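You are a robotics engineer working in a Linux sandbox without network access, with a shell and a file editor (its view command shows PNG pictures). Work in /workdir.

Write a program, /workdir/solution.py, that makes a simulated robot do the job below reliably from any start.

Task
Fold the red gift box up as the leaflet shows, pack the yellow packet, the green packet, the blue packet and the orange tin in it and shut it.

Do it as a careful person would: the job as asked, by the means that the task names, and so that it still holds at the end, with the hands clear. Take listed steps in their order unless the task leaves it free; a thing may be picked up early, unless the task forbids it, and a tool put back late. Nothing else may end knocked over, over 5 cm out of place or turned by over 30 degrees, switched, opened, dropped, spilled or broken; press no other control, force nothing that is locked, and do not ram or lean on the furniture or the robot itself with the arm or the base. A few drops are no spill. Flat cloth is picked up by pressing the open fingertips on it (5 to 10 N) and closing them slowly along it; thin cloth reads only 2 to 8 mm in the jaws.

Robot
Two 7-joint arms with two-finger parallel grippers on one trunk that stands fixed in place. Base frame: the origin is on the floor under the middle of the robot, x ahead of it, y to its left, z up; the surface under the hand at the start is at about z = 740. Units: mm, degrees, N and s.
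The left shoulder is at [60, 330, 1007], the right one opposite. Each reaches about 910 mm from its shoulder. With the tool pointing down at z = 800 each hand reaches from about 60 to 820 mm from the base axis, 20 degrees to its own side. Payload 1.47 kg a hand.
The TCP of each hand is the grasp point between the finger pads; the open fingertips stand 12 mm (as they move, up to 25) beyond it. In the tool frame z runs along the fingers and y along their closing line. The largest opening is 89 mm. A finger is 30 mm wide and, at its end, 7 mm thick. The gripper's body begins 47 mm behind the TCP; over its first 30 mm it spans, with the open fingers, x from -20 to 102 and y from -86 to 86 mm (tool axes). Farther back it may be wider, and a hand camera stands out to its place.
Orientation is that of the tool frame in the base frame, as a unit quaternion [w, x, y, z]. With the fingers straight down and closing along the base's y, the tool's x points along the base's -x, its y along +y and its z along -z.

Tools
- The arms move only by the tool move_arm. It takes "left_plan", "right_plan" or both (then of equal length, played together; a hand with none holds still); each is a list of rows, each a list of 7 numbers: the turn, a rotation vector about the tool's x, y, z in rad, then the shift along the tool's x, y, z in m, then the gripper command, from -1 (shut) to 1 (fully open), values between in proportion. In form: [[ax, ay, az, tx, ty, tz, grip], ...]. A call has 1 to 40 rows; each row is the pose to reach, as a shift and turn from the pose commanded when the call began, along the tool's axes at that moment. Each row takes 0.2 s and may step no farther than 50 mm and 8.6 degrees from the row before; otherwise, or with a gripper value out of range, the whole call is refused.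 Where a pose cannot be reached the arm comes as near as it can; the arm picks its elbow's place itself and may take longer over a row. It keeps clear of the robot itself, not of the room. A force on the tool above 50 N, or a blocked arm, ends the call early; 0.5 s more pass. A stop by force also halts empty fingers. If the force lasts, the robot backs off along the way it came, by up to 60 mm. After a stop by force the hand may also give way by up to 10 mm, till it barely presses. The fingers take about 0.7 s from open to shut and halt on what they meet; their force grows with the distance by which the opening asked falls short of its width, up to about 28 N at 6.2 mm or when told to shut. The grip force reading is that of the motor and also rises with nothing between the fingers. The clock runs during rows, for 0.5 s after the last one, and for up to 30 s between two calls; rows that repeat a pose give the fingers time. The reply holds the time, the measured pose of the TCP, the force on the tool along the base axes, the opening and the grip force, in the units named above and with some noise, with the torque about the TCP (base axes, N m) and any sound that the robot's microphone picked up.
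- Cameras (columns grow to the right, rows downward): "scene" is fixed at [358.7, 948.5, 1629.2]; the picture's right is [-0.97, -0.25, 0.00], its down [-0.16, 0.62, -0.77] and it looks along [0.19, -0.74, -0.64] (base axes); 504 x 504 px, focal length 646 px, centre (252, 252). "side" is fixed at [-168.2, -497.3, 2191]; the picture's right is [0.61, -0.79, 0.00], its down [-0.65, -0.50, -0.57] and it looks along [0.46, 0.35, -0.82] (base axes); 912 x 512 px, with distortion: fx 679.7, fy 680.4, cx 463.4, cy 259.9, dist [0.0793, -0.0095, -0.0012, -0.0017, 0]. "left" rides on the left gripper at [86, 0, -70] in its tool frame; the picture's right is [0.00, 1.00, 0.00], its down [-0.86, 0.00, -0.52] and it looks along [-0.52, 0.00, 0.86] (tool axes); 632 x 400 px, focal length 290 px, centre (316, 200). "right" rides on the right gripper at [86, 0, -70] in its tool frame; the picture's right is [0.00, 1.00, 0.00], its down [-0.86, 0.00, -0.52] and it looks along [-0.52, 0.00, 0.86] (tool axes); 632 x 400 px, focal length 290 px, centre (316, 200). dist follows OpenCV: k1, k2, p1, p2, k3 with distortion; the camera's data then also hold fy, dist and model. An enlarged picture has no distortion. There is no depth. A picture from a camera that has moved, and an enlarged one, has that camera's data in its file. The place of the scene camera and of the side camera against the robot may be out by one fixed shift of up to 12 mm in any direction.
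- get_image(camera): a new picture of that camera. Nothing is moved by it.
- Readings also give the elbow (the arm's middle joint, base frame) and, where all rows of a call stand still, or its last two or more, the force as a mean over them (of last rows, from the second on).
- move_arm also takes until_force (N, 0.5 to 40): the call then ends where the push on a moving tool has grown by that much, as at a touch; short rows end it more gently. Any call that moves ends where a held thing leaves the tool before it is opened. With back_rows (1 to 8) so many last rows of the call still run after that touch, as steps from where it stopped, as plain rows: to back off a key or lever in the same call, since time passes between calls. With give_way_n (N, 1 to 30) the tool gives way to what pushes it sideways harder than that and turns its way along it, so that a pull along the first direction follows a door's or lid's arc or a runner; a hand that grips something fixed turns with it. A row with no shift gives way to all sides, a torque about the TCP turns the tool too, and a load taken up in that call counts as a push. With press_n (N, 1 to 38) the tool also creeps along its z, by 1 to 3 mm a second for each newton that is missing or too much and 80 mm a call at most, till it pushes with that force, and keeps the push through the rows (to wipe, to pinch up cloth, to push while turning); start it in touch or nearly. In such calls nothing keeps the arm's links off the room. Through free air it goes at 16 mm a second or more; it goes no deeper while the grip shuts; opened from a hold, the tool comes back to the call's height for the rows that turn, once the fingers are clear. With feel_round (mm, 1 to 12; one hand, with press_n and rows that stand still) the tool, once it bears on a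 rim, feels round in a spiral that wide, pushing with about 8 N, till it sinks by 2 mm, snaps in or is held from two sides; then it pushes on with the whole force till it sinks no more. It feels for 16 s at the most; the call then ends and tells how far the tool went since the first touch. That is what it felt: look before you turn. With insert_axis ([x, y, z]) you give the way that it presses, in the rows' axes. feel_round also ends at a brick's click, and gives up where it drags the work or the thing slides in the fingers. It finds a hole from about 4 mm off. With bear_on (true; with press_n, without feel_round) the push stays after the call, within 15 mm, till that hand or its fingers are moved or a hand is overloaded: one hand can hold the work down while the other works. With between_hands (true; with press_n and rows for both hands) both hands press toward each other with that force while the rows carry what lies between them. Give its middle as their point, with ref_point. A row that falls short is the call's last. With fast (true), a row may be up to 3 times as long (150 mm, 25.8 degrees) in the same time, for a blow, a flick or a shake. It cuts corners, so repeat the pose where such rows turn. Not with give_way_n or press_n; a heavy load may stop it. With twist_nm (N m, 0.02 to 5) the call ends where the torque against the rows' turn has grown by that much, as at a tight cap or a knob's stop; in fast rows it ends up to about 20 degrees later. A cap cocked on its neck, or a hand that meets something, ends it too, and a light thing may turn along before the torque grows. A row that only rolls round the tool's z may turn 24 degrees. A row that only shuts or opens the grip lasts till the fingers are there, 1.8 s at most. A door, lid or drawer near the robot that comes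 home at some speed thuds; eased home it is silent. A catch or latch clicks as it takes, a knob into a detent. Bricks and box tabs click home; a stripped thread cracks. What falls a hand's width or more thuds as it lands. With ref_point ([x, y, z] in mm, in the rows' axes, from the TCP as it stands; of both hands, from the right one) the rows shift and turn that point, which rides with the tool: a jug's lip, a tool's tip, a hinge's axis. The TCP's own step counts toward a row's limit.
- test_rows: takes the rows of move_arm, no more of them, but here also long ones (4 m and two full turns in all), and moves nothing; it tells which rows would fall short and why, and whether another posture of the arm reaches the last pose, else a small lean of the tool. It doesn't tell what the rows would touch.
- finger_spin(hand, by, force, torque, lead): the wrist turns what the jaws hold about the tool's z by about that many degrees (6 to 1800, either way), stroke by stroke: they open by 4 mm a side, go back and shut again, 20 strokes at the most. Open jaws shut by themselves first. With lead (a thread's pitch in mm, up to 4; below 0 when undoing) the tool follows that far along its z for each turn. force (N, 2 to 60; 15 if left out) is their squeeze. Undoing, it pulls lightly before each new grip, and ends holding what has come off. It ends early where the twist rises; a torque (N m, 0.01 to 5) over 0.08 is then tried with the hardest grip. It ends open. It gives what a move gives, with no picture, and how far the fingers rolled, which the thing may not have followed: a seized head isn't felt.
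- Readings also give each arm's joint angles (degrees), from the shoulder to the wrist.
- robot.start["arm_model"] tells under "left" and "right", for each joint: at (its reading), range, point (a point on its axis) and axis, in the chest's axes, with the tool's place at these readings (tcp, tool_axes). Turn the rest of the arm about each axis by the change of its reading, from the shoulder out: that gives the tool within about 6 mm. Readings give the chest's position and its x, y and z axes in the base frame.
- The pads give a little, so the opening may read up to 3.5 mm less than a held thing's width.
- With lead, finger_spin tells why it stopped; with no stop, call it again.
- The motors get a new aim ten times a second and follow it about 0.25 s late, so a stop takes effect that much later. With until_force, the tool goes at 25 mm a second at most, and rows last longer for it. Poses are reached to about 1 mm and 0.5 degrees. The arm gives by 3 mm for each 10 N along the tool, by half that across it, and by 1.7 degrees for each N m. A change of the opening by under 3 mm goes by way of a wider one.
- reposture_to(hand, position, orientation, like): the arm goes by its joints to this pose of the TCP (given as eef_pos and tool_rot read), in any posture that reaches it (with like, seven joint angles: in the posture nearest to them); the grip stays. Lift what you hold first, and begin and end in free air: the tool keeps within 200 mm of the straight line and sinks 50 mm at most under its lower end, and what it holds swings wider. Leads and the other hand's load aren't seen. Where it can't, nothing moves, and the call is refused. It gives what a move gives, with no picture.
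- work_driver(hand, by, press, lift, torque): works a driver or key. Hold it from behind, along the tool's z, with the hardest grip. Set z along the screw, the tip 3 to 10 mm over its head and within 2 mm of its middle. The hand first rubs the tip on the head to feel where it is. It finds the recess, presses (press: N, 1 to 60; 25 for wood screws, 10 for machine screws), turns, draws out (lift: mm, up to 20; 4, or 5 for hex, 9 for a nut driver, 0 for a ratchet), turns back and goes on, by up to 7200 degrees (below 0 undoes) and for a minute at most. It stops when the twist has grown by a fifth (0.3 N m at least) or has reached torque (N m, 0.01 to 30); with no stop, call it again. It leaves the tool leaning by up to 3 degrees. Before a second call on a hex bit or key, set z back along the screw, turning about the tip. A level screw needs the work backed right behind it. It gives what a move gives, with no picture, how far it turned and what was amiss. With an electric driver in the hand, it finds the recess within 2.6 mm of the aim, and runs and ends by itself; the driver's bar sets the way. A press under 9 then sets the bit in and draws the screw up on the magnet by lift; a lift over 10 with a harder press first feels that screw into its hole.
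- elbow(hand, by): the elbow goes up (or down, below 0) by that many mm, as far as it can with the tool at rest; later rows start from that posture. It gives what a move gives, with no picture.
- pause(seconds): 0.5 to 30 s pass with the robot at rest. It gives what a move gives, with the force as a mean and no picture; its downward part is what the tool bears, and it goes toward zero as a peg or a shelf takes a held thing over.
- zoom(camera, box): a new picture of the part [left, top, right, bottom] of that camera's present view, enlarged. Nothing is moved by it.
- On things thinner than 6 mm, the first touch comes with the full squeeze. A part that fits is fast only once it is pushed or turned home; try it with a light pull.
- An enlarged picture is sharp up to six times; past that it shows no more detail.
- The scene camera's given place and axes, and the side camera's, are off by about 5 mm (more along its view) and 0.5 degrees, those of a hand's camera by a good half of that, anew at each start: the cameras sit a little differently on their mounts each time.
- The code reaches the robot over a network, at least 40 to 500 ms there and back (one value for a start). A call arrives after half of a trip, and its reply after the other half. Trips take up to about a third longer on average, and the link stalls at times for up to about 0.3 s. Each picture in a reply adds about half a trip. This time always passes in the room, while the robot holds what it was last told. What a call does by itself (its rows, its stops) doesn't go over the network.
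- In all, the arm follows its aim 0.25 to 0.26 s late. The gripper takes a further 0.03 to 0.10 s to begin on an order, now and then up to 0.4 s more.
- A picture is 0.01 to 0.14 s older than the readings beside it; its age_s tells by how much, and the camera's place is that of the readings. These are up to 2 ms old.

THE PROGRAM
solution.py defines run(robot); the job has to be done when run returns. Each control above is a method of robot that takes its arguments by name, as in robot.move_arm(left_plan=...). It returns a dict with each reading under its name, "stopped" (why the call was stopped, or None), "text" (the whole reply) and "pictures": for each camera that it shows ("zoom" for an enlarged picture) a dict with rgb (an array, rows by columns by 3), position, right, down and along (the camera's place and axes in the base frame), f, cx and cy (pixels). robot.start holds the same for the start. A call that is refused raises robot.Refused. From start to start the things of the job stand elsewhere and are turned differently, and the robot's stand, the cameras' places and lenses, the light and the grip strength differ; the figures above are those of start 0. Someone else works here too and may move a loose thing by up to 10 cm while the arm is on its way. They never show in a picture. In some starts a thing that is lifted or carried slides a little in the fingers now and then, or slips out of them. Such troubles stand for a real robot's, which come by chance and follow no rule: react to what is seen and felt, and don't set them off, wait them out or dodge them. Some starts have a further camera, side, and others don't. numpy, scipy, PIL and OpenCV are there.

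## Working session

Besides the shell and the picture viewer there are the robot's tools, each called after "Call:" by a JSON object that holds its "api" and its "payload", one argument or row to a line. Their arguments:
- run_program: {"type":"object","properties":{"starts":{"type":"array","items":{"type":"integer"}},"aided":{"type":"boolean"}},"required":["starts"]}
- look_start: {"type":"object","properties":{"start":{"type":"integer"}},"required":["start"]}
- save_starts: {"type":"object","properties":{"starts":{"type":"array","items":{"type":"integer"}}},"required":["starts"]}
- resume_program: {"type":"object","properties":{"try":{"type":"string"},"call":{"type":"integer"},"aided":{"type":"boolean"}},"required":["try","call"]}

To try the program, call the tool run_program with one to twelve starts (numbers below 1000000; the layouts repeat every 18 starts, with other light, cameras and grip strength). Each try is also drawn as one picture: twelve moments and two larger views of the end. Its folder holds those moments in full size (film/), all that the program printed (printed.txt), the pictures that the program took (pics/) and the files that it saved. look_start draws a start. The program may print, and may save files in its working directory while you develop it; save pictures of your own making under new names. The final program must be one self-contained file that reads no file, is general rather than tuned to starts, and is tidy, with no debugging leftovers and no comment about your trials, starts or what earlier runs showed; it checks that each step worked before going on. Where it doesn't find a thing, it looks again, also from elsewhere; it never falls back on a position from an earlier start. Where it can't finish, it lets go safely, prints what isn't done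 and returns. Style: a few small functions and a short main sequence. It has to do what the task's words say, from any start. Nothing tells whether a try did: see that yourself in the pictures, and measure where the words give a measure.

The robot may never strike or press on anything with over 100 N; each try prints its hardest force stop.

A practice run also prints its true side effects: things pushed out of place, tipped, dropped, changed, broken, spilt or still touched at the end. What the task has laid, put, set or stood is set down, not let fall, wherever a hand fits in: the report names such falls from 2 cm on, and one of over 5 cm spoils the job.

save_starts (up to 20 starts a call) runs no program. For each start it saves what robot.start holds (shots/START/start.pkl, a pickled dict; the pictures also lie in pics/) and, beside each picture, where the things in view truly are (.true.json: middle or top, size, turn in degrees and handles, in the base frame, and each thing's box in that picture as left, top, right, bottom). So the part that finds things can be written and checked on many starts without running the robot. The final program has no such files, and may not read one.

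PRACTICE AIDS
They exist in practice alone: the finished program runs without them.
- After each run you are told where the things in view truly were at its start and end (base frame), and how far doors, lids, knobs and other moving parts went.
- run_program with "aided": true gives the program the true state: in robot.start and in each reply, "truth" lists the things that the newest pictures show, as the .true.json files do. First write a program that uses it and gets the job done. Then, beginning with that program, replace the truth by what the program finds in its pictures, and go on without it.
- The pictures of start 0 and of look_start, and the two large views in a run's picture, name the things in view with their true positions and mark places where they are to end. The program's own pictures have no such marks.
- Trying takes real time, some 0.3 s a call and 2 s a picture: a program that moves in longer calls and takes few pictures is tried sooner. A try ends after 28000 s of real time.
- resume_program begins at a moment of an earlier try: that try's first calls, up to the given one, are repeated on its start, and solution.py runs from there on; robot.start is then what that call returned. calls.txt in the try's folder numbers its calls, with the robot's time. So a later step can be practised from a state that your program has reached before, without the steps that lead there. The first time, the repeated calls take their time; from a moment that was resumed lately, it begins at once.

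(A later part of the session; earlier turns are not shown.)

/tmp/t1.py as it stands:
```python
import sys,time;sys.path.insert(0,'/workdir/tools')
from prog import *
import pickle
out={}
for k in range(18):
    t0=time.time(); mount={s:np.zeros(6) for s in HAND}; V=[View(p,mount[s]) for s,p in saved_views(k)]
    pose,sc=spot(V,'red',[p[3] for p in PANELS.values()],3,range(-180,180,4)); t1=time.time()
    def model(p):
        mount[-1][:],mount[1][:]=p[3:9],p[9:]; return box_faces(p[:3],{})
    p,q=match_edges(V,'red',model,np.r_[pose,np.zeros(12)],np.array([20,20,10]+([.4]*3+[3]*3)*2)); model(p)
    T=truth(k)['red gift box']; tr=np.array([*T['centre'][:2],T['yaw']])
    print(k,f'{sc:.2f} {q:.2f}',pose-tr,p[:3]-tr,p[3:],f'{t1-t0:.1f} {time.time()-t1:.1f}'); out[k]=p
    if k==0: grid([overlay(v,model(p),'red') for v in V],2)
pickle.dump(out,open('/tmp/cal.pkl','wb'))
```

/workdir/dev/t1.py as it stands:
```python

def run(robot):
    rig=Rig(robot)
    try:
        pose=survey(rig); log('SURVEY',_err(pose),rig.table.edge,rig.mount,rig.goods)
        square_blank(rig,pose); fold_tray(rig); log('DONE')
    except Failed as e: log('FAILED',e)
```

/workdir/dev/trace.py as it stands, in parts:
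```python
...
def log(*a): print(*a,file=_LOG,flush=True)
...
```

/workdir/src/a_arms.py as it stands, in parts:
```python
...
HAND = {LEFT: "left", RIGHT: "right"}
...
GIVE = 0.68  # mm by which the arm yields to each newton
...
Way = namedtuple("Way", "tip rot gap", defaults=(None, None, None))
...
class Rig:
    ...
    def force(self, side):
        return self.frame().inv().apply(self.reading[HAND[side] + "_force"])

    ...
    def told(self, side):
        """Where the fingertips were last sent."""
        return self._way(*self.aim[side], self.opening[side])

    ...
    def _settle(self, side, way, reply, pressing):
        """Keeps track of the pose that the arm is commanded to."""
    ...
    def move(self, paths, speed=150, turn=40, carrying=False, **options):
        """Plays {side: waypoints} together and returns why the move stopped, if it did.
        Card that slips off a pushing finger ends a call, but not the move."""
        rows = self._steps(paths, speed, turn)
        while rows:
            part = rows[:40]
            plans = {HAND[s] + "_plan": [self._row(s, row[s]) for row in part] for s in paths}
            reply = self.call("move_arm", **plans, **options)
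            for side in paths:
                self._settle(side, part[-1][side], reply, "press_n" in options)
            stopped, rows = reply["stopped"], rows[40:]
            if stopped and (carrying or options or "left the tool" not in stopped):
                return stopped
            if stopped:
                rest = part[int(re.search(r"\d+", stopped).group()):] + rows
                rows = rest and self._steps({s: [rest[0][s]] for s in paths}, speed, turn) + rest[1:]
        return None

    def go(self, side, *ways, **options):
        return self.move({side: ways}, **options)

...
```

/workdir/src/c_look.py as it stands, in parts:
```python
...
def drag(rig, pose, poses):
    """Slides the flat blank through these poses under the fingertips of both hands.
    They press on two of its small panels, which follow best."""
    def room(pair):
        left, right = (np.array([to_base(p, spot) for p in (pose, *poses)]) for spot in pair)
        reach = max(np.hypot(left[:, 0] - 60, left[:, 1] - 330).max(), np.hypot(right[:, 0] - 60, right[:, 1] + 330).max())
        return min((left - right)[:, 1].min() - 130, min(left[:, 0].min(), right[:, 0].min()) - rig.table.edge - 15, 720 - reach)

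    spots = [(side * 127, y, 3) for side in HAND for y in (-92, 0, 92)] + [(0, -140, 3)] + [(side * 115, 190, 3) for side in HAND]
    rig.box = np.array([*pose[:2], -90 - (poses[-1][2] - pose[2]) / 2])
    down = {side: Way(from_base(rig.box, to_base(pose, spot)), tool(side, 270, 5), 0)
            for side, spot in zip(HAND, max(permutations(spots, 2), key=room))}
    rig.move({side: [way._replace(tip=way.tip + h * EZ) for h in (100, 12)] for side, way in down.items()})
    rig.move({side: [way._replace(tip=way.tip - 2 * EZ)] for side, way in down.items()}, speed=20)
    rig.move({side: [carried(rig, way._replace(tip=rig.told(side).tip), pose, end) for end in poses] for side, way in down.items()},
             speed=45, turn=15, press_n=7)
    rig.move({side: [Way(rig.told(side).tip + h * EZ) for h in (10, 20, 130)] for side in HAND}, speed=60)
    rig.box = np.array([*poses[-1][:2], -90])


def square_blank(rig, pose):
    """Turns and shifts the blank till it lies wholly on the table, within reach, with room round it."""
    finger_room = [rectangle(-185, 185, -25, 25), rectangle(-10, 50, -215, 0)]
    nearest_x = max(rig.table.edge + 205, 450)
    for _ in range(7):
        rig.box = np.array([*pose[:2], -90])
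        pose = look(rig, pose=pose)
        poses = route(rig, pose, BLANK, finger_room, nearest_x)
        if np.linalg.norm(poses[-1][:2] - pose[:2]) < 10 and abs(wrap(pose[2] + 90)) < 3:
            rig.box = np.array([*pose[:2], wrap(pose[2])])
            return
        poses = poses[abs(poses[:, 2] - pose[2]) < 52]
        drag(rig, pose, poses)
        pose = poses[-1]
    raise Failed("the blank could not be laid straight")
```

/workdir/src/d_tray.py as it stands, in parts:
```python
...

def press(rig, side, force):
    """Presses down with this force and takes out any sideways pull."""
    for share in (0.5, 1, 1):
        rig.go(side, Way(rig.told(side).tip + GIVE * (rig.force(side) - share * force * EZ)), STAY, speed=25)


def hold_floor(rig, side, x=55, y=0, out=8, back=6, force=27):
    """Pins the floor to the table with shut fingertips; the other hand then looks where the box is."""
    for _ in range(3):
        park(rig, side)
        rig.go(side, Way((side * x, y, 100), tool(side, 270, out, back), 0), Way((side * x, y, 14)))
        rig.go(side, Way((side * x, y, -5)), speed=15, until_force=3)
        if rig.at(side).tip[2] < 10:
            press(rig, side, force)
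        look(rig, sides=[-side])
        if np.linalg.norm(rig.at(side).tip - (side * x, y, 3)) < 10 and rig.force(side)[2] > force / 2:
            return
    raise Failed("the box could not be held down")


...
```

```bash
cd /workdir && sed -n '29,56p' runs/060_start14/log.txt | cut -c1-150; grep -h -A6 -m1 "^hold" runs/028_start0/log.txt runs/027_start0/log.txt| cut -c1-160
```

```text
  #58 t155 hold_floor:644<fold_side r(55 -0 5)F(0 -1 1)g0  box (0.0 0.1 0.1) touch
  #59 t156 press:636<hold_floor r(54 2 4)F(3 -4 13)g0  box (-0.9 1.2 0.1) 
  #60 t158 press:636<hold_floor r(54 2 4)F(4 -5 26)g0  box (-0.9 1.2 0.1) 
  #61 t159 press:636<hold_floor r(54 2 4)F(-1 0 24)g0  box (-0.9 1.2 0.1) 
LOOK #62 t159 hold_floor:647<fold_side at (466 99 -87) q=0.98 err (0.5 -0.2 0.1) | 
  #63 t164 prise:678<fold_side l(-115 -1 26)F(0 0 -1)g85 r(55 0 4)F(-1 1 25)g0  box (0.5 -0.2 0.1) 
  #64 t166 prise:679<fold_side l(-116 1 3)F(0 -1 1)g85 r(56 -0 5)F(1 -1 3)g0  box (0.5 -0.2 0.1) touch
  #65 t168 prise:683<fold_side l(-103 0 3)F(-5 -0 6)g87  box (4.5 -0.4 0.1) 
  #66 t169 prise:687<fold_side l(-98 -0 3)F(-5 -0 5)g87  box (8.5 0.4 0.1) 
  #67 t170 prise:687<fold_side l(-92 -1 2)F(-5 -0 5)g87  box (14.5 0.1 1.1) 
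  #68 t170 prise:687<fold_side l(-87 -0 2)F(-5 -0 5)g87  box (19.5 0.9 1.1) 
  #69 t172 prise:688<fold_side l(-83 -1 12)F(-0 1 0)g86  box (22.5 0.7 1.1) 
  #70 t173 prise:677<fold_side l(-83 -1 41)F(0 -0 -0)g86 r(56 0 5)F(2 0 3)g0  box (22.5 0.7 1.1) 
  #71 t174 prise:678<fold_side l(-118 -1 27)F(-0 0 -0)g86  box (22.5 0.7 1.1) 
  #72 t177 prise:679<fold_side l(-116 -1 4)F(-0 -0 1)g86  box (22.5 0.7 1.1) touch
  #73 t178 prise:683<fold_side l(-103 1 2)F(-4 0 7)g86  box (22.5 0.7 1.1) 
  #74 t179 prise:687<fold_side l(-97 1 2)F(-2 -0 5)g86  box (22.5 0.7 1.1) 
  #75 t180 prise:687<fold_side l(-92 1 2)F(-2 -1 5)g86  box (22.5 0.7 1.1) 
  #76 t181 prise:687<fold_side l(-86 1 3)F(-3 -2 6)g87  box (22.5 0.7 1.1) 
  #77 t183 prise:688<fold_side l(-84 0 11)F(-0 1 1)g85  box (23.5 -0.3 2.1) 
  #78 t184 prise:677<fold_side l(-84 0 39)F(-0 0 0)g85  box (23.5 0.6 2.1) 
  #79 t185 prise:678<fold_side l(-116 -0 26)F(-1 0 -1)g85  box (23.5 0.6 2.1) 
  #80 t188 prise:679<fold_side l(-116 -0 3)F(0 -1 1)g86  box (23.5 0.6 2.1) touch
  #81 t189 prise:683<fold_side l(-101 -0 3)F(-2 -0 4)g86  box (23.5 0.6 2.1) 
  #82 t190 prise:687<fold_side l(-96 0 3)F(-3 -1 4)g86  box (23.5 0.6 2.1) 
  #83 t191 prise:687<fold_side l(-91 1 3)F(-1 0 3)g86  box (23.5 0.6 2.1) 
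  #84 t192 prise:687<fold_side l(-85 0 3)F(-1 -0 3)g86  box (23.5 0.6 2.1) 
  #85 t194 prise:688<fold_side l(-83 -1 12)F(-0 0 -1)g85  box (23.5 0.6 2.1) 
hold t=230 l:(-63.1 25.4 4.9) F(0.3 -0.1 31.7) g0 | LS=80 LFE=88 RS=82 RFE=86 RBE=-1 | box (-0.0 -5.0 1.0) -90.0 0
   ! touch
prise pre=7.5 f0=11.6 f1=10.5 f2=7.1 t=241 r:(15.4 -91.3 33.3) F(1.7 -5.1 6.3) g87 | LS=80 LFE=88 RS=82 RFE=86 IW=56 WT=22 | box (0.0 2.0 1.0) -89.0 0
prised t=244 r:(15.8 -136.0 12.2) F(-0.5 0.9 -0.3) g85 | LS=80 LFE=88 RFE=86 IW=24 WT=6 | box (0.0 2.0 1.0) -89.0 0
83 t=251 r:(25.2 -75.7 69.3) F(0.5 -1.0 2.4) g55 | LS=80 LFE=88 RS=82 RFE=88 FW=84 IW=42 WT=16 | box (1.0 -0.0 1.0) -89.0 0
200 t=254 r:(25.3 -54.4 42.9) F(1.1 -0.1 9.7) g48 | LS=80 LFE=96 RS=81 RFE=97 FW=91 IW=79 WT=21 | box (1.0 -0.0 1.0) -89.0 0
212 t=255 r:(25.1 -52.9 36.4) F(1.8 -5.1 12.6) g36 | LS=82 LFE=92 RS=82 RFE=92 FW=91 IW=98 WT=20 | box (1.0 -0.0 1.0) -89.0 0
--
hold t=18 l:(-54.0 0.1 4.2) F(-0.8 -1.3 30.4) g0 | | box (-0.0 1.0 1.0) -91.0 0
   resync right [ 3.6  1.1 -2.9]
   ! touch
prise pre=12.4 f0=13.0 f1=12.5 f2=11.5 t=29 r:(92.8 0.8 27.0) F(10.8 -0.7 5.4) g88 | RS=41 | box (-2.0 -0.0 1.0) -91.0 0
prised t=31 r:(115.2 -1.0 12.6) F(1.0 -0.2 0.3) g85 | RS=16 | box (-2.0 -0.0 1.0) -91.0 0
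top t=36 r:(53.6 -0.3 31.4) F(4.3 -0.4 3.1) g35 | RFE=-1 RS=135 RBE=-1 | box (-2.0 -0.0 1.0) -91.0 0
dwelt t=51 r:(53.4 -0.3 31.2) F(3.0 -0.7 2.3) g35 | RFE=-3 RS=136 RBE=-3 | box (-2.0 -0.0 1.0) -91.0 0
```

```bash
cd /workdir && python - <<'E'
s=open('src/c_look.py').read()
s=s.replace('''        return min((left - right)[:, 1].min() - 130, min(left[:, 0].min(), right[:, 0].min()) - rig.table.edge - 15, 720 - reach)
''','''        inside = min(left[:, 0].min(), right[:, 0].min()) - rig.table.edge
        return min((left - right)[:, 1].min() - 140, inside - 25, 700 - reach, 0) + 0.1 * np.linalg.norm(left[0] - right[0])
''')
s=s.replace('''    spots = [(side * 127, y, 3) for side in HAND for y in (-92, 0, 92)] + [(0, -140, 3)] + [(side * 115, 190, 3) for side in HAND]
''','''    spots = [(side * x, y, 3) for side in HAND for x, y in ((65, -148), (127, -92), (127, 0), (127, 92), (115, 195))]
''')
s=s.replace("They press on two of its small panels, which follow best.","The farther apart they press, the less they slip.")
s=s.replace("poses = poses[abs(poses[:, 2] - pose[2]) < 52]","poses = poses[abs(poses[:, 2] - pose[2]) < 42]")
s=s.replace("    for _ in range(7):\n        rig.box = np.array([*pose[:2], -90])","    for _ in range(9):\n        rig.box = np.array([*pose[:2], -90])")
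open('src/c_look.py','w').write(s)
s=open('src/a_arms.py').read()
s=s.replace('''            stopped, rows = reply["stopped"], rows[40:]
''','''            stopped, rows = reply["stopped"], rows[40:]
            if stopped and len(paths) == 1:
                self._settle(-side, self.told(-side), reply, True)
''')
open('src/a_arms.py','w').write(s)
s=open('src/d_tray.py').read()
i,j=s.index('def press(rig'),s.index('def hold_floor')
s=s[:i]+'''def bear_down(rig, side, force):
    """Keeps pressing down with this force, and takes out any sideways pull."""
    for share in (0.5, 1, 1):
        pull = rig.force(side) * [1, 1, 0]
        rig.go(side, *[Way(rig.told(side).tip + GIVE * pull)] * 4, press_n=share * force, bear_on=True)


'''+s[j:]
s=s.replace("            press(rig, side, force)","            bear_down(rig, side, force)")
open('src/d_tray.py','w').write(s)
E
tools/build.sh dev/trace.py dev/t1.py
cat > tools/lk <<'E'
#!/bin/sh
# summary of a run's logs: lk RUN [pattern]
for d in /workdir/runs/$1_start*; do echo "== $(basename $d)"; grep -E "${2:-LOOK|!!|FAIL|DONE}" $d/log.txt | cut -c1-${3:-170}; done
E
chmod +x tools/lk
```

```text
(no output)
```

Call:
{"api": "run_program", "payload": {
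  "starts": [17],
  "aided": true
}}

```text
start 17: the program ran to its end; ended at 459 s after 220 calls; force stops 0; side effects: none; picture: runs/061_start17/film.png
truly, at the start (base frame, mm): red gift box middle [489.0, 142.0, 741.0], turned 28.0 degrees; yellow packet middle [603.0, -162.0, 749.0], turned -1.0 degrees; red gift box inside top [489.0, 143.0, 743.0], turned 28.0 degrees; green packet middle [494.0, -134.0, 749.0], turned -122.0 degrees; blue packet middle [739.0, -23.0, 749.0], turned 71.0 degrees; orange tin middle [700.0, -130.0, 749.0], turned 161.0 degrees; herb basket middle [519.0, -275.0, 767.0], turned 90.0 degrees; spreader disc middle [414.0, -280.0, 748.0], turned 90.0 degrees; red gift box back wall middle [445.0, 224.0, 741.0], turned to -0.0 degrees (shut 90.0, open 0.0); red gift box left front ear middle [423.0, -1.0, 741.0], turned to -0.0 degrees (shut 90.0, open 0.0); red gift box lid middle [403.0, 302.0, 741.0], turned to -0.0 degrees (shut 90.0, open 0.0); red gift box left back ear middle [334.0, 164.0, 741.0], turned to 0.0 degrees (shut 90.0, open 0.0); red gift box left lid wing middle [300.0, 250.0, 741.0], turned to 0.0 degrees (shut 90.0, open 0.0); riser stem middle [634.0, -285.0, 822.0], turned 90.0 degrees; red gift box left side middle [378.0, 82.0, 741.0], turned to 0.0 degrees (shut 90.0, open 0.0); red tea plaque middle [384.0, -390.0, 766.0], turned -90.0 degrees
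truly, at the end (base frame, mm): red gift box middle [419.0, 116.0, 742.0], turned -90.0 degrees; yellow packet middle [603.0, -162.0, 749.0], turned -1.0 degrees; red gift box inside top [421.0, 116.0, 743.0], turned -90.0 degrees; green packet middle [494.0, -134.0, 749.0], turned -122.0 degrees; blue packet middle [745.0, -26.0, 749.0], turned 64.0 degrees; orange tin middle [700.0, -130.0, 749.0], turned 161.0 degrees; red gift box right side middle [419.0, 14.0, 766.0], turned to 89.7 degrees (shut 90.0, open 0.0); red gift box left side middle [419.0, 217.0, 766.0], turned to 89.7 degrees (shut 90.0, open 0.0); red gift box right back ear middle [486.0, 41.0, 766.0], turned to 87.2 degrees (shut 90.0, open 0.0); red gift box right front ear middle [353.0, 43.0, 766.0], turned to 89.6 degrees (shut 90.0, open 0.0); red gift box left back ear middle [486.0, 190.0, 766.0], turned to 86.9 degrees (shut 90.0, open 0.0); red gift box left front ear middle [353.0, 188.0, 766.0], turned to 89.6 degrees (shut 90.0, open 0.0); red gift box wall top middle [353.0, 116.0, 791.0], turned to 89.3 degrees (shut 90.0, open 0.0); red gift box inner wall middle [357.0, 116.0, 767.0], turned to 89.8 degrees (shut 90.0, open 0.0); red gift box front wall middle [349.0, 116.0, 766.0], turned to 89.4 degrees (shut 90.0, open 0.0); red gift box left lid wing middle [604.0, 231.0, 742.0], turned to 0.1 degrees (shut 90.0, open 0.0)
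truly, parts that move: red gift box back wall turns from 90 (shut) to 0 (open) degrees: -0 at the start, -0.3 to 0.2 on the way, -0 at the end; red gift box left front ear turns from 90 (shut) to 0 (open) degrees: -0 at the start, -2.7 to 147.9 on the way, 89.6 at the end; red gift box lid turns from 90 (shut) to 0 (open) degrees: -0 at the start, -0.1 to -0 on the way, 0 at the end; red gift box left back ear turns from 90 (shut) to 0 (open) degrees: 0 at the start, -2.7 to 150.5 on the way, 86.9 at the end; red gift box left lid wing turns from 90 (shut) to 0 (open) degrees: 0 at the start, -0.1 to 0.1 on the way, 0.1 at the end; red gift box left side turns from 90 (shut) to 0 (open) degrees: 0 at the start, 0 to 135.8 on the way, 89.7 at the end; red gift box inner wall turns from 90 (shut) to 0 (open) degrees: -0 at the start, -0 to 121.9 on the way, 89.8 at the end; red gift box lid flap turns from 90 (shut) to 0 (open) degrees: 0 at the start, 0 to 0.1 on the way, 0.1 at the end
```

```bash
cd /workdir && tools/lk 061
```

```text
== 061_start17
LOOK #16 t30 square_blank:613<run at (489 141 28) q=0.96 err (0.1 1.0 -0.3) | 
LOOK #24 t50 square_blank:613<run at (445 106 -2) q=0.94 err (0.2 0.7 0.3) | 
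LOOK #32 t70 square_blank:613<run at (426 92 -30) q=0.97 err (-0.0 1.5 0.3) | 
LOOK #40 t94 square_blank:613<run at (434 101 -66) q=0.99 err (-0.7 0.7 -0.2) | 
LOOK #48 t115 square_blank:613<run at (508 147 -87) q=0.98 err (-0.1 0.9 -0.5) | 
LOOK #56 t138 square_blank:613<run at (517 154 -90) q=0.99 err (-0.0 1.3 0.2) | 
LOOK #62 t152 hold_floor:651<fold_side at (519 156 -90) q=0.98 err (-0.4 0.4 0.2) | 
LOOK #78 t193 let_go:661<fold_side at (515 151 -90) q=0.94 err (-1.3 0.4 -0.3) left side=79/80 | LS=80
LOOK #84 t202 hold_floor:651<fold_side at (515 151 -90) q=0.98 err (-1.1 0.6 -0.2) | LS=80
LOOK #100 t244 let_go:661<fold_side at (513 153 -89) q=0.95 err (-0.0 0.2 0.4) right side=78/80 | RS=80 LS=80
LOOK #106 t254 hold_floor:651<fold_front_ear at (514 154 -89) q=0.92 err (-0.8 0.9 -0.6) | RS=80 LS=80
LOOK #119 t277 let_go:661<fold_front_ear at (510 152 -90) q=0.97 err (-0.5 0.9 -0.4) left front ear=84/85 left side=80/81 | LFE=85 RS=80 LS=81
LOOK #125 t288 hold_floor:651<fold_front_ear at (511 153 -90) q=0.98 err (-0.1 0.3 -0.4) | LFE=85 RS=80 LS=81
LOOK #138 t312 let_go:661<fold_front_ear at (506 154 -89) q=0.98 err (-0.4 0.8 0.3) right front ear=84/84 right side=81/80 | LFE=85 RS=80 RFE=84 LS=81
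LOOK #144 t322 hold_floor:651<roll_front at (507 153 -89) q=0.96 err (0.1 -0.0 0.2) | LFE=85 RS=80 RFE=84 LS=81
!! #162 press_ridge:791<lock_front heard: click, click
LOOK #171 t370 let_go:661<lock_front at (509 154 -89) q=0.99 err (-0.4 0.5 0.2) front wall=90/90 | LFE=90 IW=99 RS=89 RFE=90 FW=90 WT=80 LS=89
LOOK #186 t392 let_go:661<lock_front at (501 148 -89) q=1.00 err (-0.1 0.6 -0.1) front wall=90/89 | LFE=90 IW=86 RS=90 RFE=90 FW=89 WT=93 LS=90
LOOK #191 t406 fold_back_ear:840<fold_each at (419 114 -90) q=1.00 err (-0.9 0.6 -0.2) | LFE=90 IW=88 RS=90 RFE=90 FW=90 WT=93 LS=90
LOOK #204 t430 let_go:661<fold_back_ear at (420 115 -90) q=1.00 err (-0.4 0.5 0.0) left back ear=85/87 | LFE=90 IW=88 LBE=87 RS=90 RFE=90 FW=89 WT=91 LS=90
LOOK #207 t436 fold_back_ear:840<fold_each at (419 116 -90) q=1.00 err (0.0 0.2 0.2) | LFE=90 IW=90 LBE=87 RS=90 RFE=90 FW=90 WT=91 LS=90
LOOK #220 t459 let_go:661<fold_back_ear at (418 115 -90) q=0.99 err (-1.4 1.3 -0.0) right back ear=84/87 | LFE=90 IW=90 LBE=87 RBE=87 RS=90 RFE=90 FW=89 WT=89 LS=90
DONE
```

```bash
cd /workdir && ls && wc -l src/*.py dev/*.py tools/*.py && cat src/a_arms.py
```

```text
dev
exp
pics
runs
shots
solution.py
src
start0
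tools
  217 src/a_arms.py
  227 src/b_vision.py
  177 src/c_look.py
  236 src/d_tray.py
   14 dev/cal.py
   14 dev/cal2.py
   10 dev/survey.py
    7 dev/t1.py
   53 dev/trace.py
   12 tools/maps.py
   26 tools/mont.py
   12 tools/prog.py
  364 tools/steps.py
    8 tools/sv.py
   26 tools/u.py
  103 tools/xlib.py
 1506 total
"""Folds the red gift box, packs the three packets and the tin in it, and shuts it.

Places are given in the box's frame: origin on the table under the middle of its floor,
X to its right, Y toward its lid, Z up. Lengths are in mm, angles in degrees.
A hand is named by its side, LEFT = -1 or RIGHT = +1, so that steps can be mirrored.
"""
import re
from collections import namedtuple
from itertools import permutations

import cv2
import numpy as np
from scipy.optimize import least_squares
from scipy.spatial.transform import Rotation

TABLE = 740.0
LEFT, RIGHT = -1, 1
HAND = {LEFT: "left", RIGHT: "right"}
EX, EY, EZ = np.eye(3)
GIVE = 0.68  # mm by which the arm yields to each newton


class Failed(Exception):
    """A step did not work."""


# ---------------------------------------------------------------- geometry

def cs(angle):
    return np.cos(np.radians(angle)), np.sin(np.radians(angle))


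def spin(axis, angle):
    return Rotation.from_rotvec(np.radians(angle) * np.asarray(axis, float))


def wrap(angle, low=-180):
    return (angle - low) % 360 + low


def to_base(pose, points):
    """Points of a thing that lies on the table at pose (x, y, turn), in the base frame."""
    return spin(EZ, pose[2]).apply(points) + [pose[0], pose[1], TABLE]


def from_base(pose, points):
    return spin(EZ, -pose[2]).apply(np.asarray(points) - [pose[0], pose[1], TABLE])


def tool(side, yaw, out=0, back=0):
    """Fingers down. Yaw 0, 90, 180, 270: the camera is in front, inside, behind, outside.
    The wrist leans to its own side by out and toward the lid by back."""
    down = Rotation.from_matrix([[0, -1, 0], [-1, 0, 0], [0, 0, -1]])
    return spin([-back, side * out, 0], 1) * spin(EZ, -side * yaw) * down


def yaw_of(side, rot):
    camera = rot.apply(EX)
    return wrap(np.degrees(np.arctan2(-side * camera[0], -camera[1])), -40)


def jaw_axis(rot, toward):
    axis = rot.apply(EY)
    return axis * np.sign(axis @ toward)


def tip_length(gap):
    """How far the fingertips stand beyond the TCP at this opening."""
    return np.sqrt(55 ** 2 - (gap / 2 - 9) ** 2) - 29.9


# ---------------------------------------------------------------- arms

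Way = namedtuple("Way", "tip rot gap", defaults=(None, None, None))
STAY = Way()


class Rig:
    """Both arms, driven by the point between the fingertips in the box's frame."""

    def __init__(self, robot):
        self.robot = robot
        self.reading = dict(robot.start)
        self.box = np.array([0.0, 0.0, -90.0])
        self.folds = {}
        self.mount = {side: np.zeros(6) for side in HAND}
        self.camera = {}
        self.aim = {side: self.measured(side) for side in HAND}
        self.opening = {side: min(self.gap(side), 89) for side in HAND}
        self.clicks = 0

    def call(self, name, **args):
        reply = getattr(self.robot, name)(**args)
        self.reading.update(reply)
        self.clicks += reply["text"].count("click")
        return reply

    def pause(self, seconds):
        self.call("pause", seconds=seconds)

    def frame(self):
        return spin(EZ, self.box[2])

    def measured(self, side):
        w, x, y, z = self.reading[HAND[side] + "_tool_rot"]
        return np.array(self.reading[HAND[side] + "_eef_pos"]), Rotation.from_quat([x, y, z, w])

    def gap(self, side):
        return self.reading[HAND[side] + "_finger_gap"]

    def force(self, side):
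        return self.frame().inv().apply(self.reading[HAND[side] + "_force"])

    def _way(self, position, rot, gap):
        tip = from_base(self.box, position + rot.apply(EZ) * tip_length(gap))
        return Way(tip, self.frame().inv() * rot, gap)

    def _tcp(self, way):
        rot = self.frame() * way.rot
        return to_base(self.box, way.tip) - rot.apply(EZ) * tip_length(way.gap), rot

    def at(self, side):
        """Where the fingertips are."""
        return self._way(*self.measured(side), self.gap(side))

    def told(self, side):
        """Where the fingertips were last sent."""
        return self._way(*self.aim[side], self.opening[side])

    def _fill(self, way, before):
        tip, rot, gap = (old if new is None else new for new, old in zip(Way(*way), before))
        return Way(np.asarray(tip, float), rot, gap)

    def _steps(self, paths, speed, turn):
        """Cuts the paths into rows of 0.2 s; each row holds a waypoint for every moving hand."""
        here, rows = {side: self.told(side) for side in paths}, []
        for i in range(max(map(len, paths.values()))):
            there = {s: self._fill(path[min(i, len(path) - 1)], here[s]) for s, path in paths.items()}
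            turns = {s: (here[s].rot.inv() * there[s].rot).as_rotvec() for s in paths}
            count = int(np.ceil(max(max(np.linalg.norm(there[s].tip - here[s].tip) / speed * 5,
                                        np.degrees(np.linalg.norm(turns[s])) / turn * 5,
                                        abs(there[s].gap - here[s].gap) / 22, 1) for s in paths) - 1e-6))
            for t in np.arange(1, count + 1) / count:
                rows.append({s: Way(a.tip + t * (there[s].tip - a.tip), a.rot * Rotation.from_rotvec(t * turns[s]),
                                    a.gap + t * (there[s].gap - a.gap)) for s, a in here.items()})
            here = there
        return rows

    def _row(self, side, way):
        (start, start_rot), (position, rot) = self.aim[side], self._tcp(way)
        back = start_rot.inv()
        return [*(back * rot).as_rotvec(), *back.apply(position - start) / 1000, float(np.clip(way.gap / 44.5 - 1, -1, 1))]

    def _settle(self, side, way, reply, pressing):
        """Keeps track of the pose that the arm is commanded to."""
        position, rot = self.measured(side)
        load = np.array(self.reading[HAND[side] + "_force"])
        self.aim[side], self.opening[side] = self._tcp(way), way.gap
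        astray = np.linalg.norm(position - self.aim[side][0]) > 4.5 and np.linalg.norm(load) < 1.8
        if "now the measured" in (reply["stopped"] or ""):
            self.aim[side] = position, rot
        elif reply["stopped"] or astray or pressing or "out of reach" in reply["text"]:
            self.aim[side] = position - 0.6 * load, rot

    def move(self, paths, speed=150, turn=40, carrying=False, **options):
        """Plays {side: waypoints} together and returns why the move stopped, if it did.
        Card that slips off a pushing finger ends a call, but not the move."""
        rows = self._steps(paths, speed, turn)
        while rows:
            part = rows[:40]
            plans = {HAND[s] + "_plan": [self._row(s, row[s]) for row in part] for s in paths}
            reply = self.call("move_arm", **plans, **options)
            for side in paths:
                self._settle(side, part[-1][side], reply, "press_n" in options)
            stopped, rows = reply["stopped"], rows[40:]
            if stopped and len(paths) == 1:
                self._settle(-side, self.told(-side), reply, True)
            if stopped and (carrying or options or "left the tool" not in stopped):
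                return stopped
            if stopped:
                rest = part[int(re.search(r"\d+", stopped).group()):] + rows
                rows = rest and self._steps({s: [rest[0][s]] for s in paths}, speed, turn) + rest[1:]
        return None

    def go(self, side, *ways, **options):
        return self.move({side: ways}, **options)

    def travel(self, side, way):
        """Goes through free air to a waypoint and arrives with the elbow up."""
        here = self.told(side)
        way = self._fill(way, here)
        if abs(way.gap - here.gap) > 1:
            self.go(side, Way(gap=way.gap))
        position, rot = self._tcp(way)
        wrist = position - 200 * rot.apply(EZ)
        swing = np.degrees(np.arctan2(330 + side * wrist[1], wrist[0] - 60))
        x, y, z, w = rot.as_quat()
        try:
            self.call("reposture_to", hand=HAND[side], position=position.tolist(), orientation=[w, x, y, z],
                      like=[swing, 5, 0, 110, 0, 75, swing + yaw_of(side, spin(EZ, 90) * rot) - 180])
            self.aim[side] = position, rot
        except self.robot.Refused:
            start, end = yaw_of(side, here.rot), yaw_of(side, way.rot)
            self.go(side, *[Way(here.tip + t * (way.tip - here.tip), tool(side, start + t * (end - start)))
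                            for t in (0.25, 0.5, 0.75) if abs(end - start) > 120], way)

    def lift(self, side, z=100):
        tip = self.told(side).tip
        if tip[2] < z - 5:
            self.go(side, Way([*tip[:2], z]))

    def view(self, side):
        """Takes a picture; the camera's place is reckoned from the hand's, which is known better."""
        picture = self.call("get_image", camera=HAND[side])["pictures"][HAND[side]]
        position, rot = self.measured(side)
        offset = self.camera.setdefault(side, rot.inv().apply(picture["position"] - position))
        return View({**picture, "position": position + rot.apply(offset)}, self.mount[side])
```

```bash
cd /workdir && cat src/b_vision.py
```

```text
# ---------------------------------------------------------------- shapes

def mirrored(half):
    return half + [(-x, y) for x, y in half[::-1]]


# Each panel: its parent, a point of its crease, the way it points from there, and its
# outline, all on the flat blank. Panels that come in pairs are given for the right side.
MIDDLE_PANELS = {
    "floor": (None, (0, 0), (0, 1), mirrored([(101.5, -69), (101.5, 69)])),
    "front": ("floor", (0, -69), (0, -1), mirrored([(103, -118), (103, -69)])),
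    "ridge": ("front", (0, -118), (0, -1), mirrored([(103, -125), (103, -118)])),
    "inner": ("ridge", (0, -125), (0, -1), mirrored([(95.5, -171.5), (98, -125)])),
    "back": ("floor", (0, 69), (0, 1), mirrored([(101.5, 69), (101.5, 118)])),
    "lid": ("back", (0, 118), (0, 1), mirrored([(97, 118), (97, 246.5)])),
    "flap": ("lid", (0, 246.5), (0, 1), mirrored([(92, 246.5), (81.5, 288)])),
}
PAIRED_PANELS = {
    "side": ("floor", (101.5, 0), (1, 0), [(101.5, -66), (150.5, -66), (150.5, 66), (101.5, 66)]),
    "front ear": ("side", (0, -66), (0, -1), [(104.5, -125), (138.5, -125), (149, -105), (149, -66), (104.5, -66)]),
    "back ear": ("side", (0, 66), (0, 1), [(104.5, 66), (149, 66), (149, 102), (139, 121.5), (104.5, 121.5)]),
    "wing": ("lid", (97, 0), (1, 0), [(97, 124), (112, 131), (122, 141), (131, 155), (139, 171), (139, 224), (97, 240)]),
}
PANELS = dict(MIDDLE_PANELS)
PANELS.update({(name, s): (parent if parent in MIDDLE_PANELS else (parent, s), np.multiply(at, (s, 1)),
                           np.multiply(way, (s, 1)), np.multiply(outline, (s, 1))[::s])
               for name, (parent, at, way, outline) in PAIRED_PANELS.items() for s in HAND})

PACKET = np.array([(35, -22), (35, 22), (-35, 22), (-35, -22)])
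TIN = 25 * np.transpose(cs(np.arange(0, 360, 20)))
GOODS = {"yellow": PACKET, "green": PACKET, "blue": PACKET, "orange": TIN}
GOODS_HEIGHT = 18
HUES = {"red": (2, 11, 0.35), "orange": (23, 10, 0.2), "yellow": (44, 10, 0.35),
        "green": (135, 30, 0.18), "blue": (215, 15, 0.28)}  # hue, its tolerance, least saturation


def at_height(outline, z):
    return np.column_stack([outline, np.full(len(outline), z)])


def box_faces(pose, folds):
    """Both faces of each panel in the base frame, each listed anticlockwise as seen from outside."""
    placed, faces = {None: (spin(EZ, pose[2]).as_matrix(), to_base(pose, np.zeros(3)))}, []
    for name, (parent, at, way, outline) in PANELS.items():
        turn, shift = placed[parent]
        if folds.get(name):
            fold, crease = spin([way[1], -way[0], 0], folds[name]).as_matrix(), np.array([*at, 1.5])
            turn, shift = turn @ fold, shift + turn @ (crease - fold @ crease)
        placed[name] = turn, shift
        faces += [at_height(outline, 3) @ turn.T + shift, at_height(outline, 0)[::-1] @ turn.T + shift]
    return faces


def goods_faces(name, pose, z):
    top, foot = (to_base(pose, at_height(GOODS[name], z + h)) for h in (GOODS_HEIGHT, 0))
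    return [top] + [np.array([top[i], top[i - 1], foot[i - 1], foot[i]]) for i in range(len(top))]


# ---------------------------------------------------------------- seeing

MAP_X, MAP_Y, CELL = np.arange(0, 1100, 4.0), np.arange(-500, 750, 4.0), 4.0


class View:
    """A picture of a hand's camera, with the colour cast taken out."""

    def __init__(self, picture, mount):
        self.picture, self.mount = picture, mount
        rgb = np.asarray(picture["rgb"], np.float32)
        grey = (rgb.min(2) > 0.62 * rgb.max(2)) & (rgb.min(2) > 60) & (rgb.max(2) < 245)
        cast = np.median(rgb[grey], 0) if grey.sum() > 2000 else np.full(3, 128, np.float32)
        self.rgb = cv2.GaussianBlur(rgb * (cast.mean() / cast) / 255, (0, 0), 0.7)
        self.hue, self.saturation, self.value = cv2.split(cv2.cvtColor(self.rgb, cv2.COLOR_RGB2HSV))
        self.dark = (self.value < 0.19) & (self.saturation < 0.45) | (self.value < 0.08)

    def project(self, points):
        p = self.picture
        local = (points - np.array(p["position"])) @ np.transpose([p["right"], p["down"], p["along"]])
        local = local + np.cross(np.radians(self.mount[:3]), local) + self.mount[3:]
        return p["f"] * local[..., :2] / np.maximum(local[..., 2:], 10) + [p["cx"] - 0.5, p["cy"] - 0.5]

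    def mask(self, colour):
        hue, tolerance, saturation = HUES[colour]
        mask = np.uint8((abs(wrap(self.hue - hue)) < tolerance) & (self.saturation > saturation) & ~self.dark)
        return mask if colour == "red" else cv2.morphologyEx(mask, cv2.MORPH_CLOSE, np.ones((9, 9)))

    def bare(self):
        """Where there is plain grey table."""
        shade = np.log(cv2.GaussianBlur(self.value, (0, 0), 1) + 0.02)
        smooth = np.hypot(cv2.Sobel(shade, -1, 1, 0), cv2.Sobel(shade, -1, 0, 1)) < 0.16
        plain = cv2.morphologyEx(np.uint8(smooth & (self.saturation < 0.2) & (self.value > 0.22)),
                                 cv2.MORPH_OPEN, np.ones((5, 5)))
        _, labels, stats, _ = cv2.connectedComponentsWithStats(plain, connectivity=4)
        return (labels > 0) & (stats[labels, cv2.CC_STAT_AREA] > 3000)

    def votes(self, colour):
        """+1 where the colour is, -1 where it is not, 0 where the black fingers may hide it."""
        return np.where(self.mask(colour), 1, self.dark - 1.0).astype(np.float32)

    def tint(self, colour):
        """How strong the colour is in each pixel; it falls evenly across a blurred edge."""
        pure = cv2.cvtColor(np.float32([[[HUES[colour][0], 1, 1]]]), cv2.COLOR_HSV2RGB)[0, 0]
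        return self.rgb @ (pure - pure.mean())

    def from_above(self, image, z):
        """An image of this camera as a map of the level z above the table."""
        x, y = np.meshgrid(MAP_X, MAP_Y, indexing="ij")
        return sample(image, self.project(np.dstack([x, y, np.full(x.shape, TABLE + z)])))

    def outlines(self, faces):
        """The faces that are turned to the camera, as (first corner's number, corners in the picture)."""
        firsts = np.cumsum([0] + [len(face) for face in faces])
        corners = np.split(self.project(np.vstack(faces)).astype(np.float32), firsts[1:-1])
        return [(first, c) for first, c in zip(firsts, corners) if cv2.contourArea(c, True) < 0]

    def silhouette(self, faces):
        image = np.zeros(self.dark.shape, np.uint8)
        for _, corners in self.outlines(faces):
            cv2.fillPoly(image, [np.int32(corners * 16)], 1, shift=4)
        return image


def sample(image, pixels):
    return cv2.remap(np.float32(image), np.float32(pixels), None, cv2.INTER_LINEAR)


def stamp(outlines, turn, radius):
    """Outlines turned about their origin and drawn on the map's grid, with the origin in the middle."""
    half = int(radius / CELL)
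    image = np.zeros((2 * half + 1, 2 * half + 1), np.float32)
    for outline in outlines:
        cells = spin(EZ, turn).apply(at_height(outline, 0))[:, 1::-1] / CELL + half
        cv2.fillPoly(image, [np.int32(cells * 16)], 1, shift=4)
    return image


def footprint(faces, margin):
    """The cells of the map that lie under these faces or within the margin."""
    image = np.zeros((len(MAP_X), len(MAP_Y)), np.uint8)
    for face in faces:
        cv2.fillPoly(image, [np.int32((face[:, 1::-1] - [MAP_Y[0], MAP_X[0]]) / CELL * 16)], 1, shift=4)
    return distance_to(image) <= margin


def distance_to(cells):
    return CELL * cv2.distanceTransform(np.uint8(cells == 0), cv2.DIST_L2, 5)


def spot(views, colour, outlines, z, turns):
    """Searches the whole table for a flat shape of one colour; gives its pose and a score up to 1."""
    maps = [view.from_above(view.votes(colour), z) for view in views]
    votes = sum(maps) / np.maximum(sum(map(abs, maps)), 1)
    best = (None, -1)
    for turn in turns:
        shape = stamp(outlines, turn, max(np.hypot(*np.vstack(outlines).T)) + 24)
        rim = cv2.dilate(shape, np.ones((11, 11))) - cv2.dilate(shape, np.ones((5, 5)))
        score = (cv2.filter2D(votes, -1, shape / shape.sum(), borderType=cv2.BORDER_CONSTANT)
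                 - cv2.filter2D(np.maximum(votes, 0), -1, 2 * rim / rim.sum(), borderType=cv2.BORDER_CONSTANT))
        i, j = np.unravel_index(score.argmax(), score.shape)
        best = max(best, (np.array([MAP_X[i], MAP_Y[j], turn]), score[i, j]), key=lambda found: found[1])
    return best


def match_area(views, colour, model, start, spread):
    """Varies one value of the model at a time until its silhouettes cover the colour best."""
    votes = [view.votes(colour) for view in views]

    def score(values):
        faces = model(values)
        cover = sum(vote[view.silhouette(faces) > 0].sum() for view, vote in zip(views, votes))
        return cover - 30 * np.sum(((values - start) / spread) ** 2)

    values = np.array(start, float)
    for scale in (1, 1, 0.4, 0.15):
        for step in np.diag(spread) * scale:
            values = max((values + k * step for k in (0, -0.5, 0.5, -1, 1, -2, 2)), key=score)
    return values


def find_edges(view, colour, faces, reach):
    """Looks across the silhouette's rim for where the colour ends.
    Gives the corners' numbers of each edge, the pixel found, and how many could have been found."""
    rows = [(first + (i - 1) % len(c), first + i, *(c[i - 1] + t * (c[i] - c[i - 1])), *(c[i] - c[i - 1]))
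            for first, c in view.outlines(faces) for i in range(len(c))
            for count in [int(min(np.linalg.norm(c[i] - c[i - 1]), 800) / 4)] for t in (np.arange(count) + 0.5) / count]
    rows = np.reshape(rows, (-1, 6))
    ends, points, out = rows[:, :2].astype(int), rows[:, 2:4], rows[:, 5:3:-1] * [-1, 1]
    out /= np.linalg.norm(out, axis=1, keepdims=True)

    def across(image, offsets):
        return sample(image, points[:, None] + out[:, None] * np.reshape(offsets, (-1, 1)))

    if not len(rows):
        return ends, points, 0
    rim = (across(view.silhouette(faces), [3, 5]).max(1) < 0.1) & (across(~view.dark, [-4, 4]).min(1) > 0.9)
    offsets = np.arange(-reach - 2.5, reach + 3, 0.5)
    tint, inside = across(view.tint(colour), offsets), across(view.mask(colour), offsets)
    drop = (tint[:, 3:-7] - tint[:, 7:-3]) * (inside[:, :-10] > 0.5) * (inside[:, 10:] < 0.5)
    offsets = offsets[5:-5]
    peak = (drop * np.exp(-0.5 * (offsets / reach) ** 2)).argmax(1)
    near = np.maximum(drop, 0) ** 2 * (abs(offsets - offsets[peak, None]) < 1.6)
    found = rim & (drop.max(1) > 0.025) & (peak > 0) & (peak < len(offsets) - 1)
    shift = near[found] @ offsets / near[found].sum(1)
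    return ends[found], points[found] + out[found] * shift[:, None], rim.sum()


def match_edges(views, colour, model, start, spread, reaches=(10, 6, 4, 3)):
    """Fits the model's values to the edges in the pictures; also gives the share of its rim that fits."""
    def misses(values):
        corners, result = np.vstack(model(values)), []
        for view, (ends, pixels, _) in zip(views, edges):
            a, b = view.project(corners)[ends.T]
            along = (b - a) / np.linalg.norm(b - a, axis=1, keepdims=True)
            result.append(along[:, 0] * (pixels - a)[:, 1] - along[:, 1] * (pixels - a)[:, 0])
        return np.concatenate(result)

    def errors(values):
        miss = misses(values)
        return np.concatenate([miss / np.sqrt(1 + (miss * 3 / reach) ** 2), 2 * (values - start) / spread])

    values = np.array(start, float)
    for reach in reaches:
        edges = [find_edges(view, colour, model(values), reach) for view in views]
        values = least_squares(errors, values, x_scale=spread, max_nfev=12).x
    return values, np.sum(abs(misses(values)) < 2) / max(sum(edge[2] for edge in edges), 20)
```

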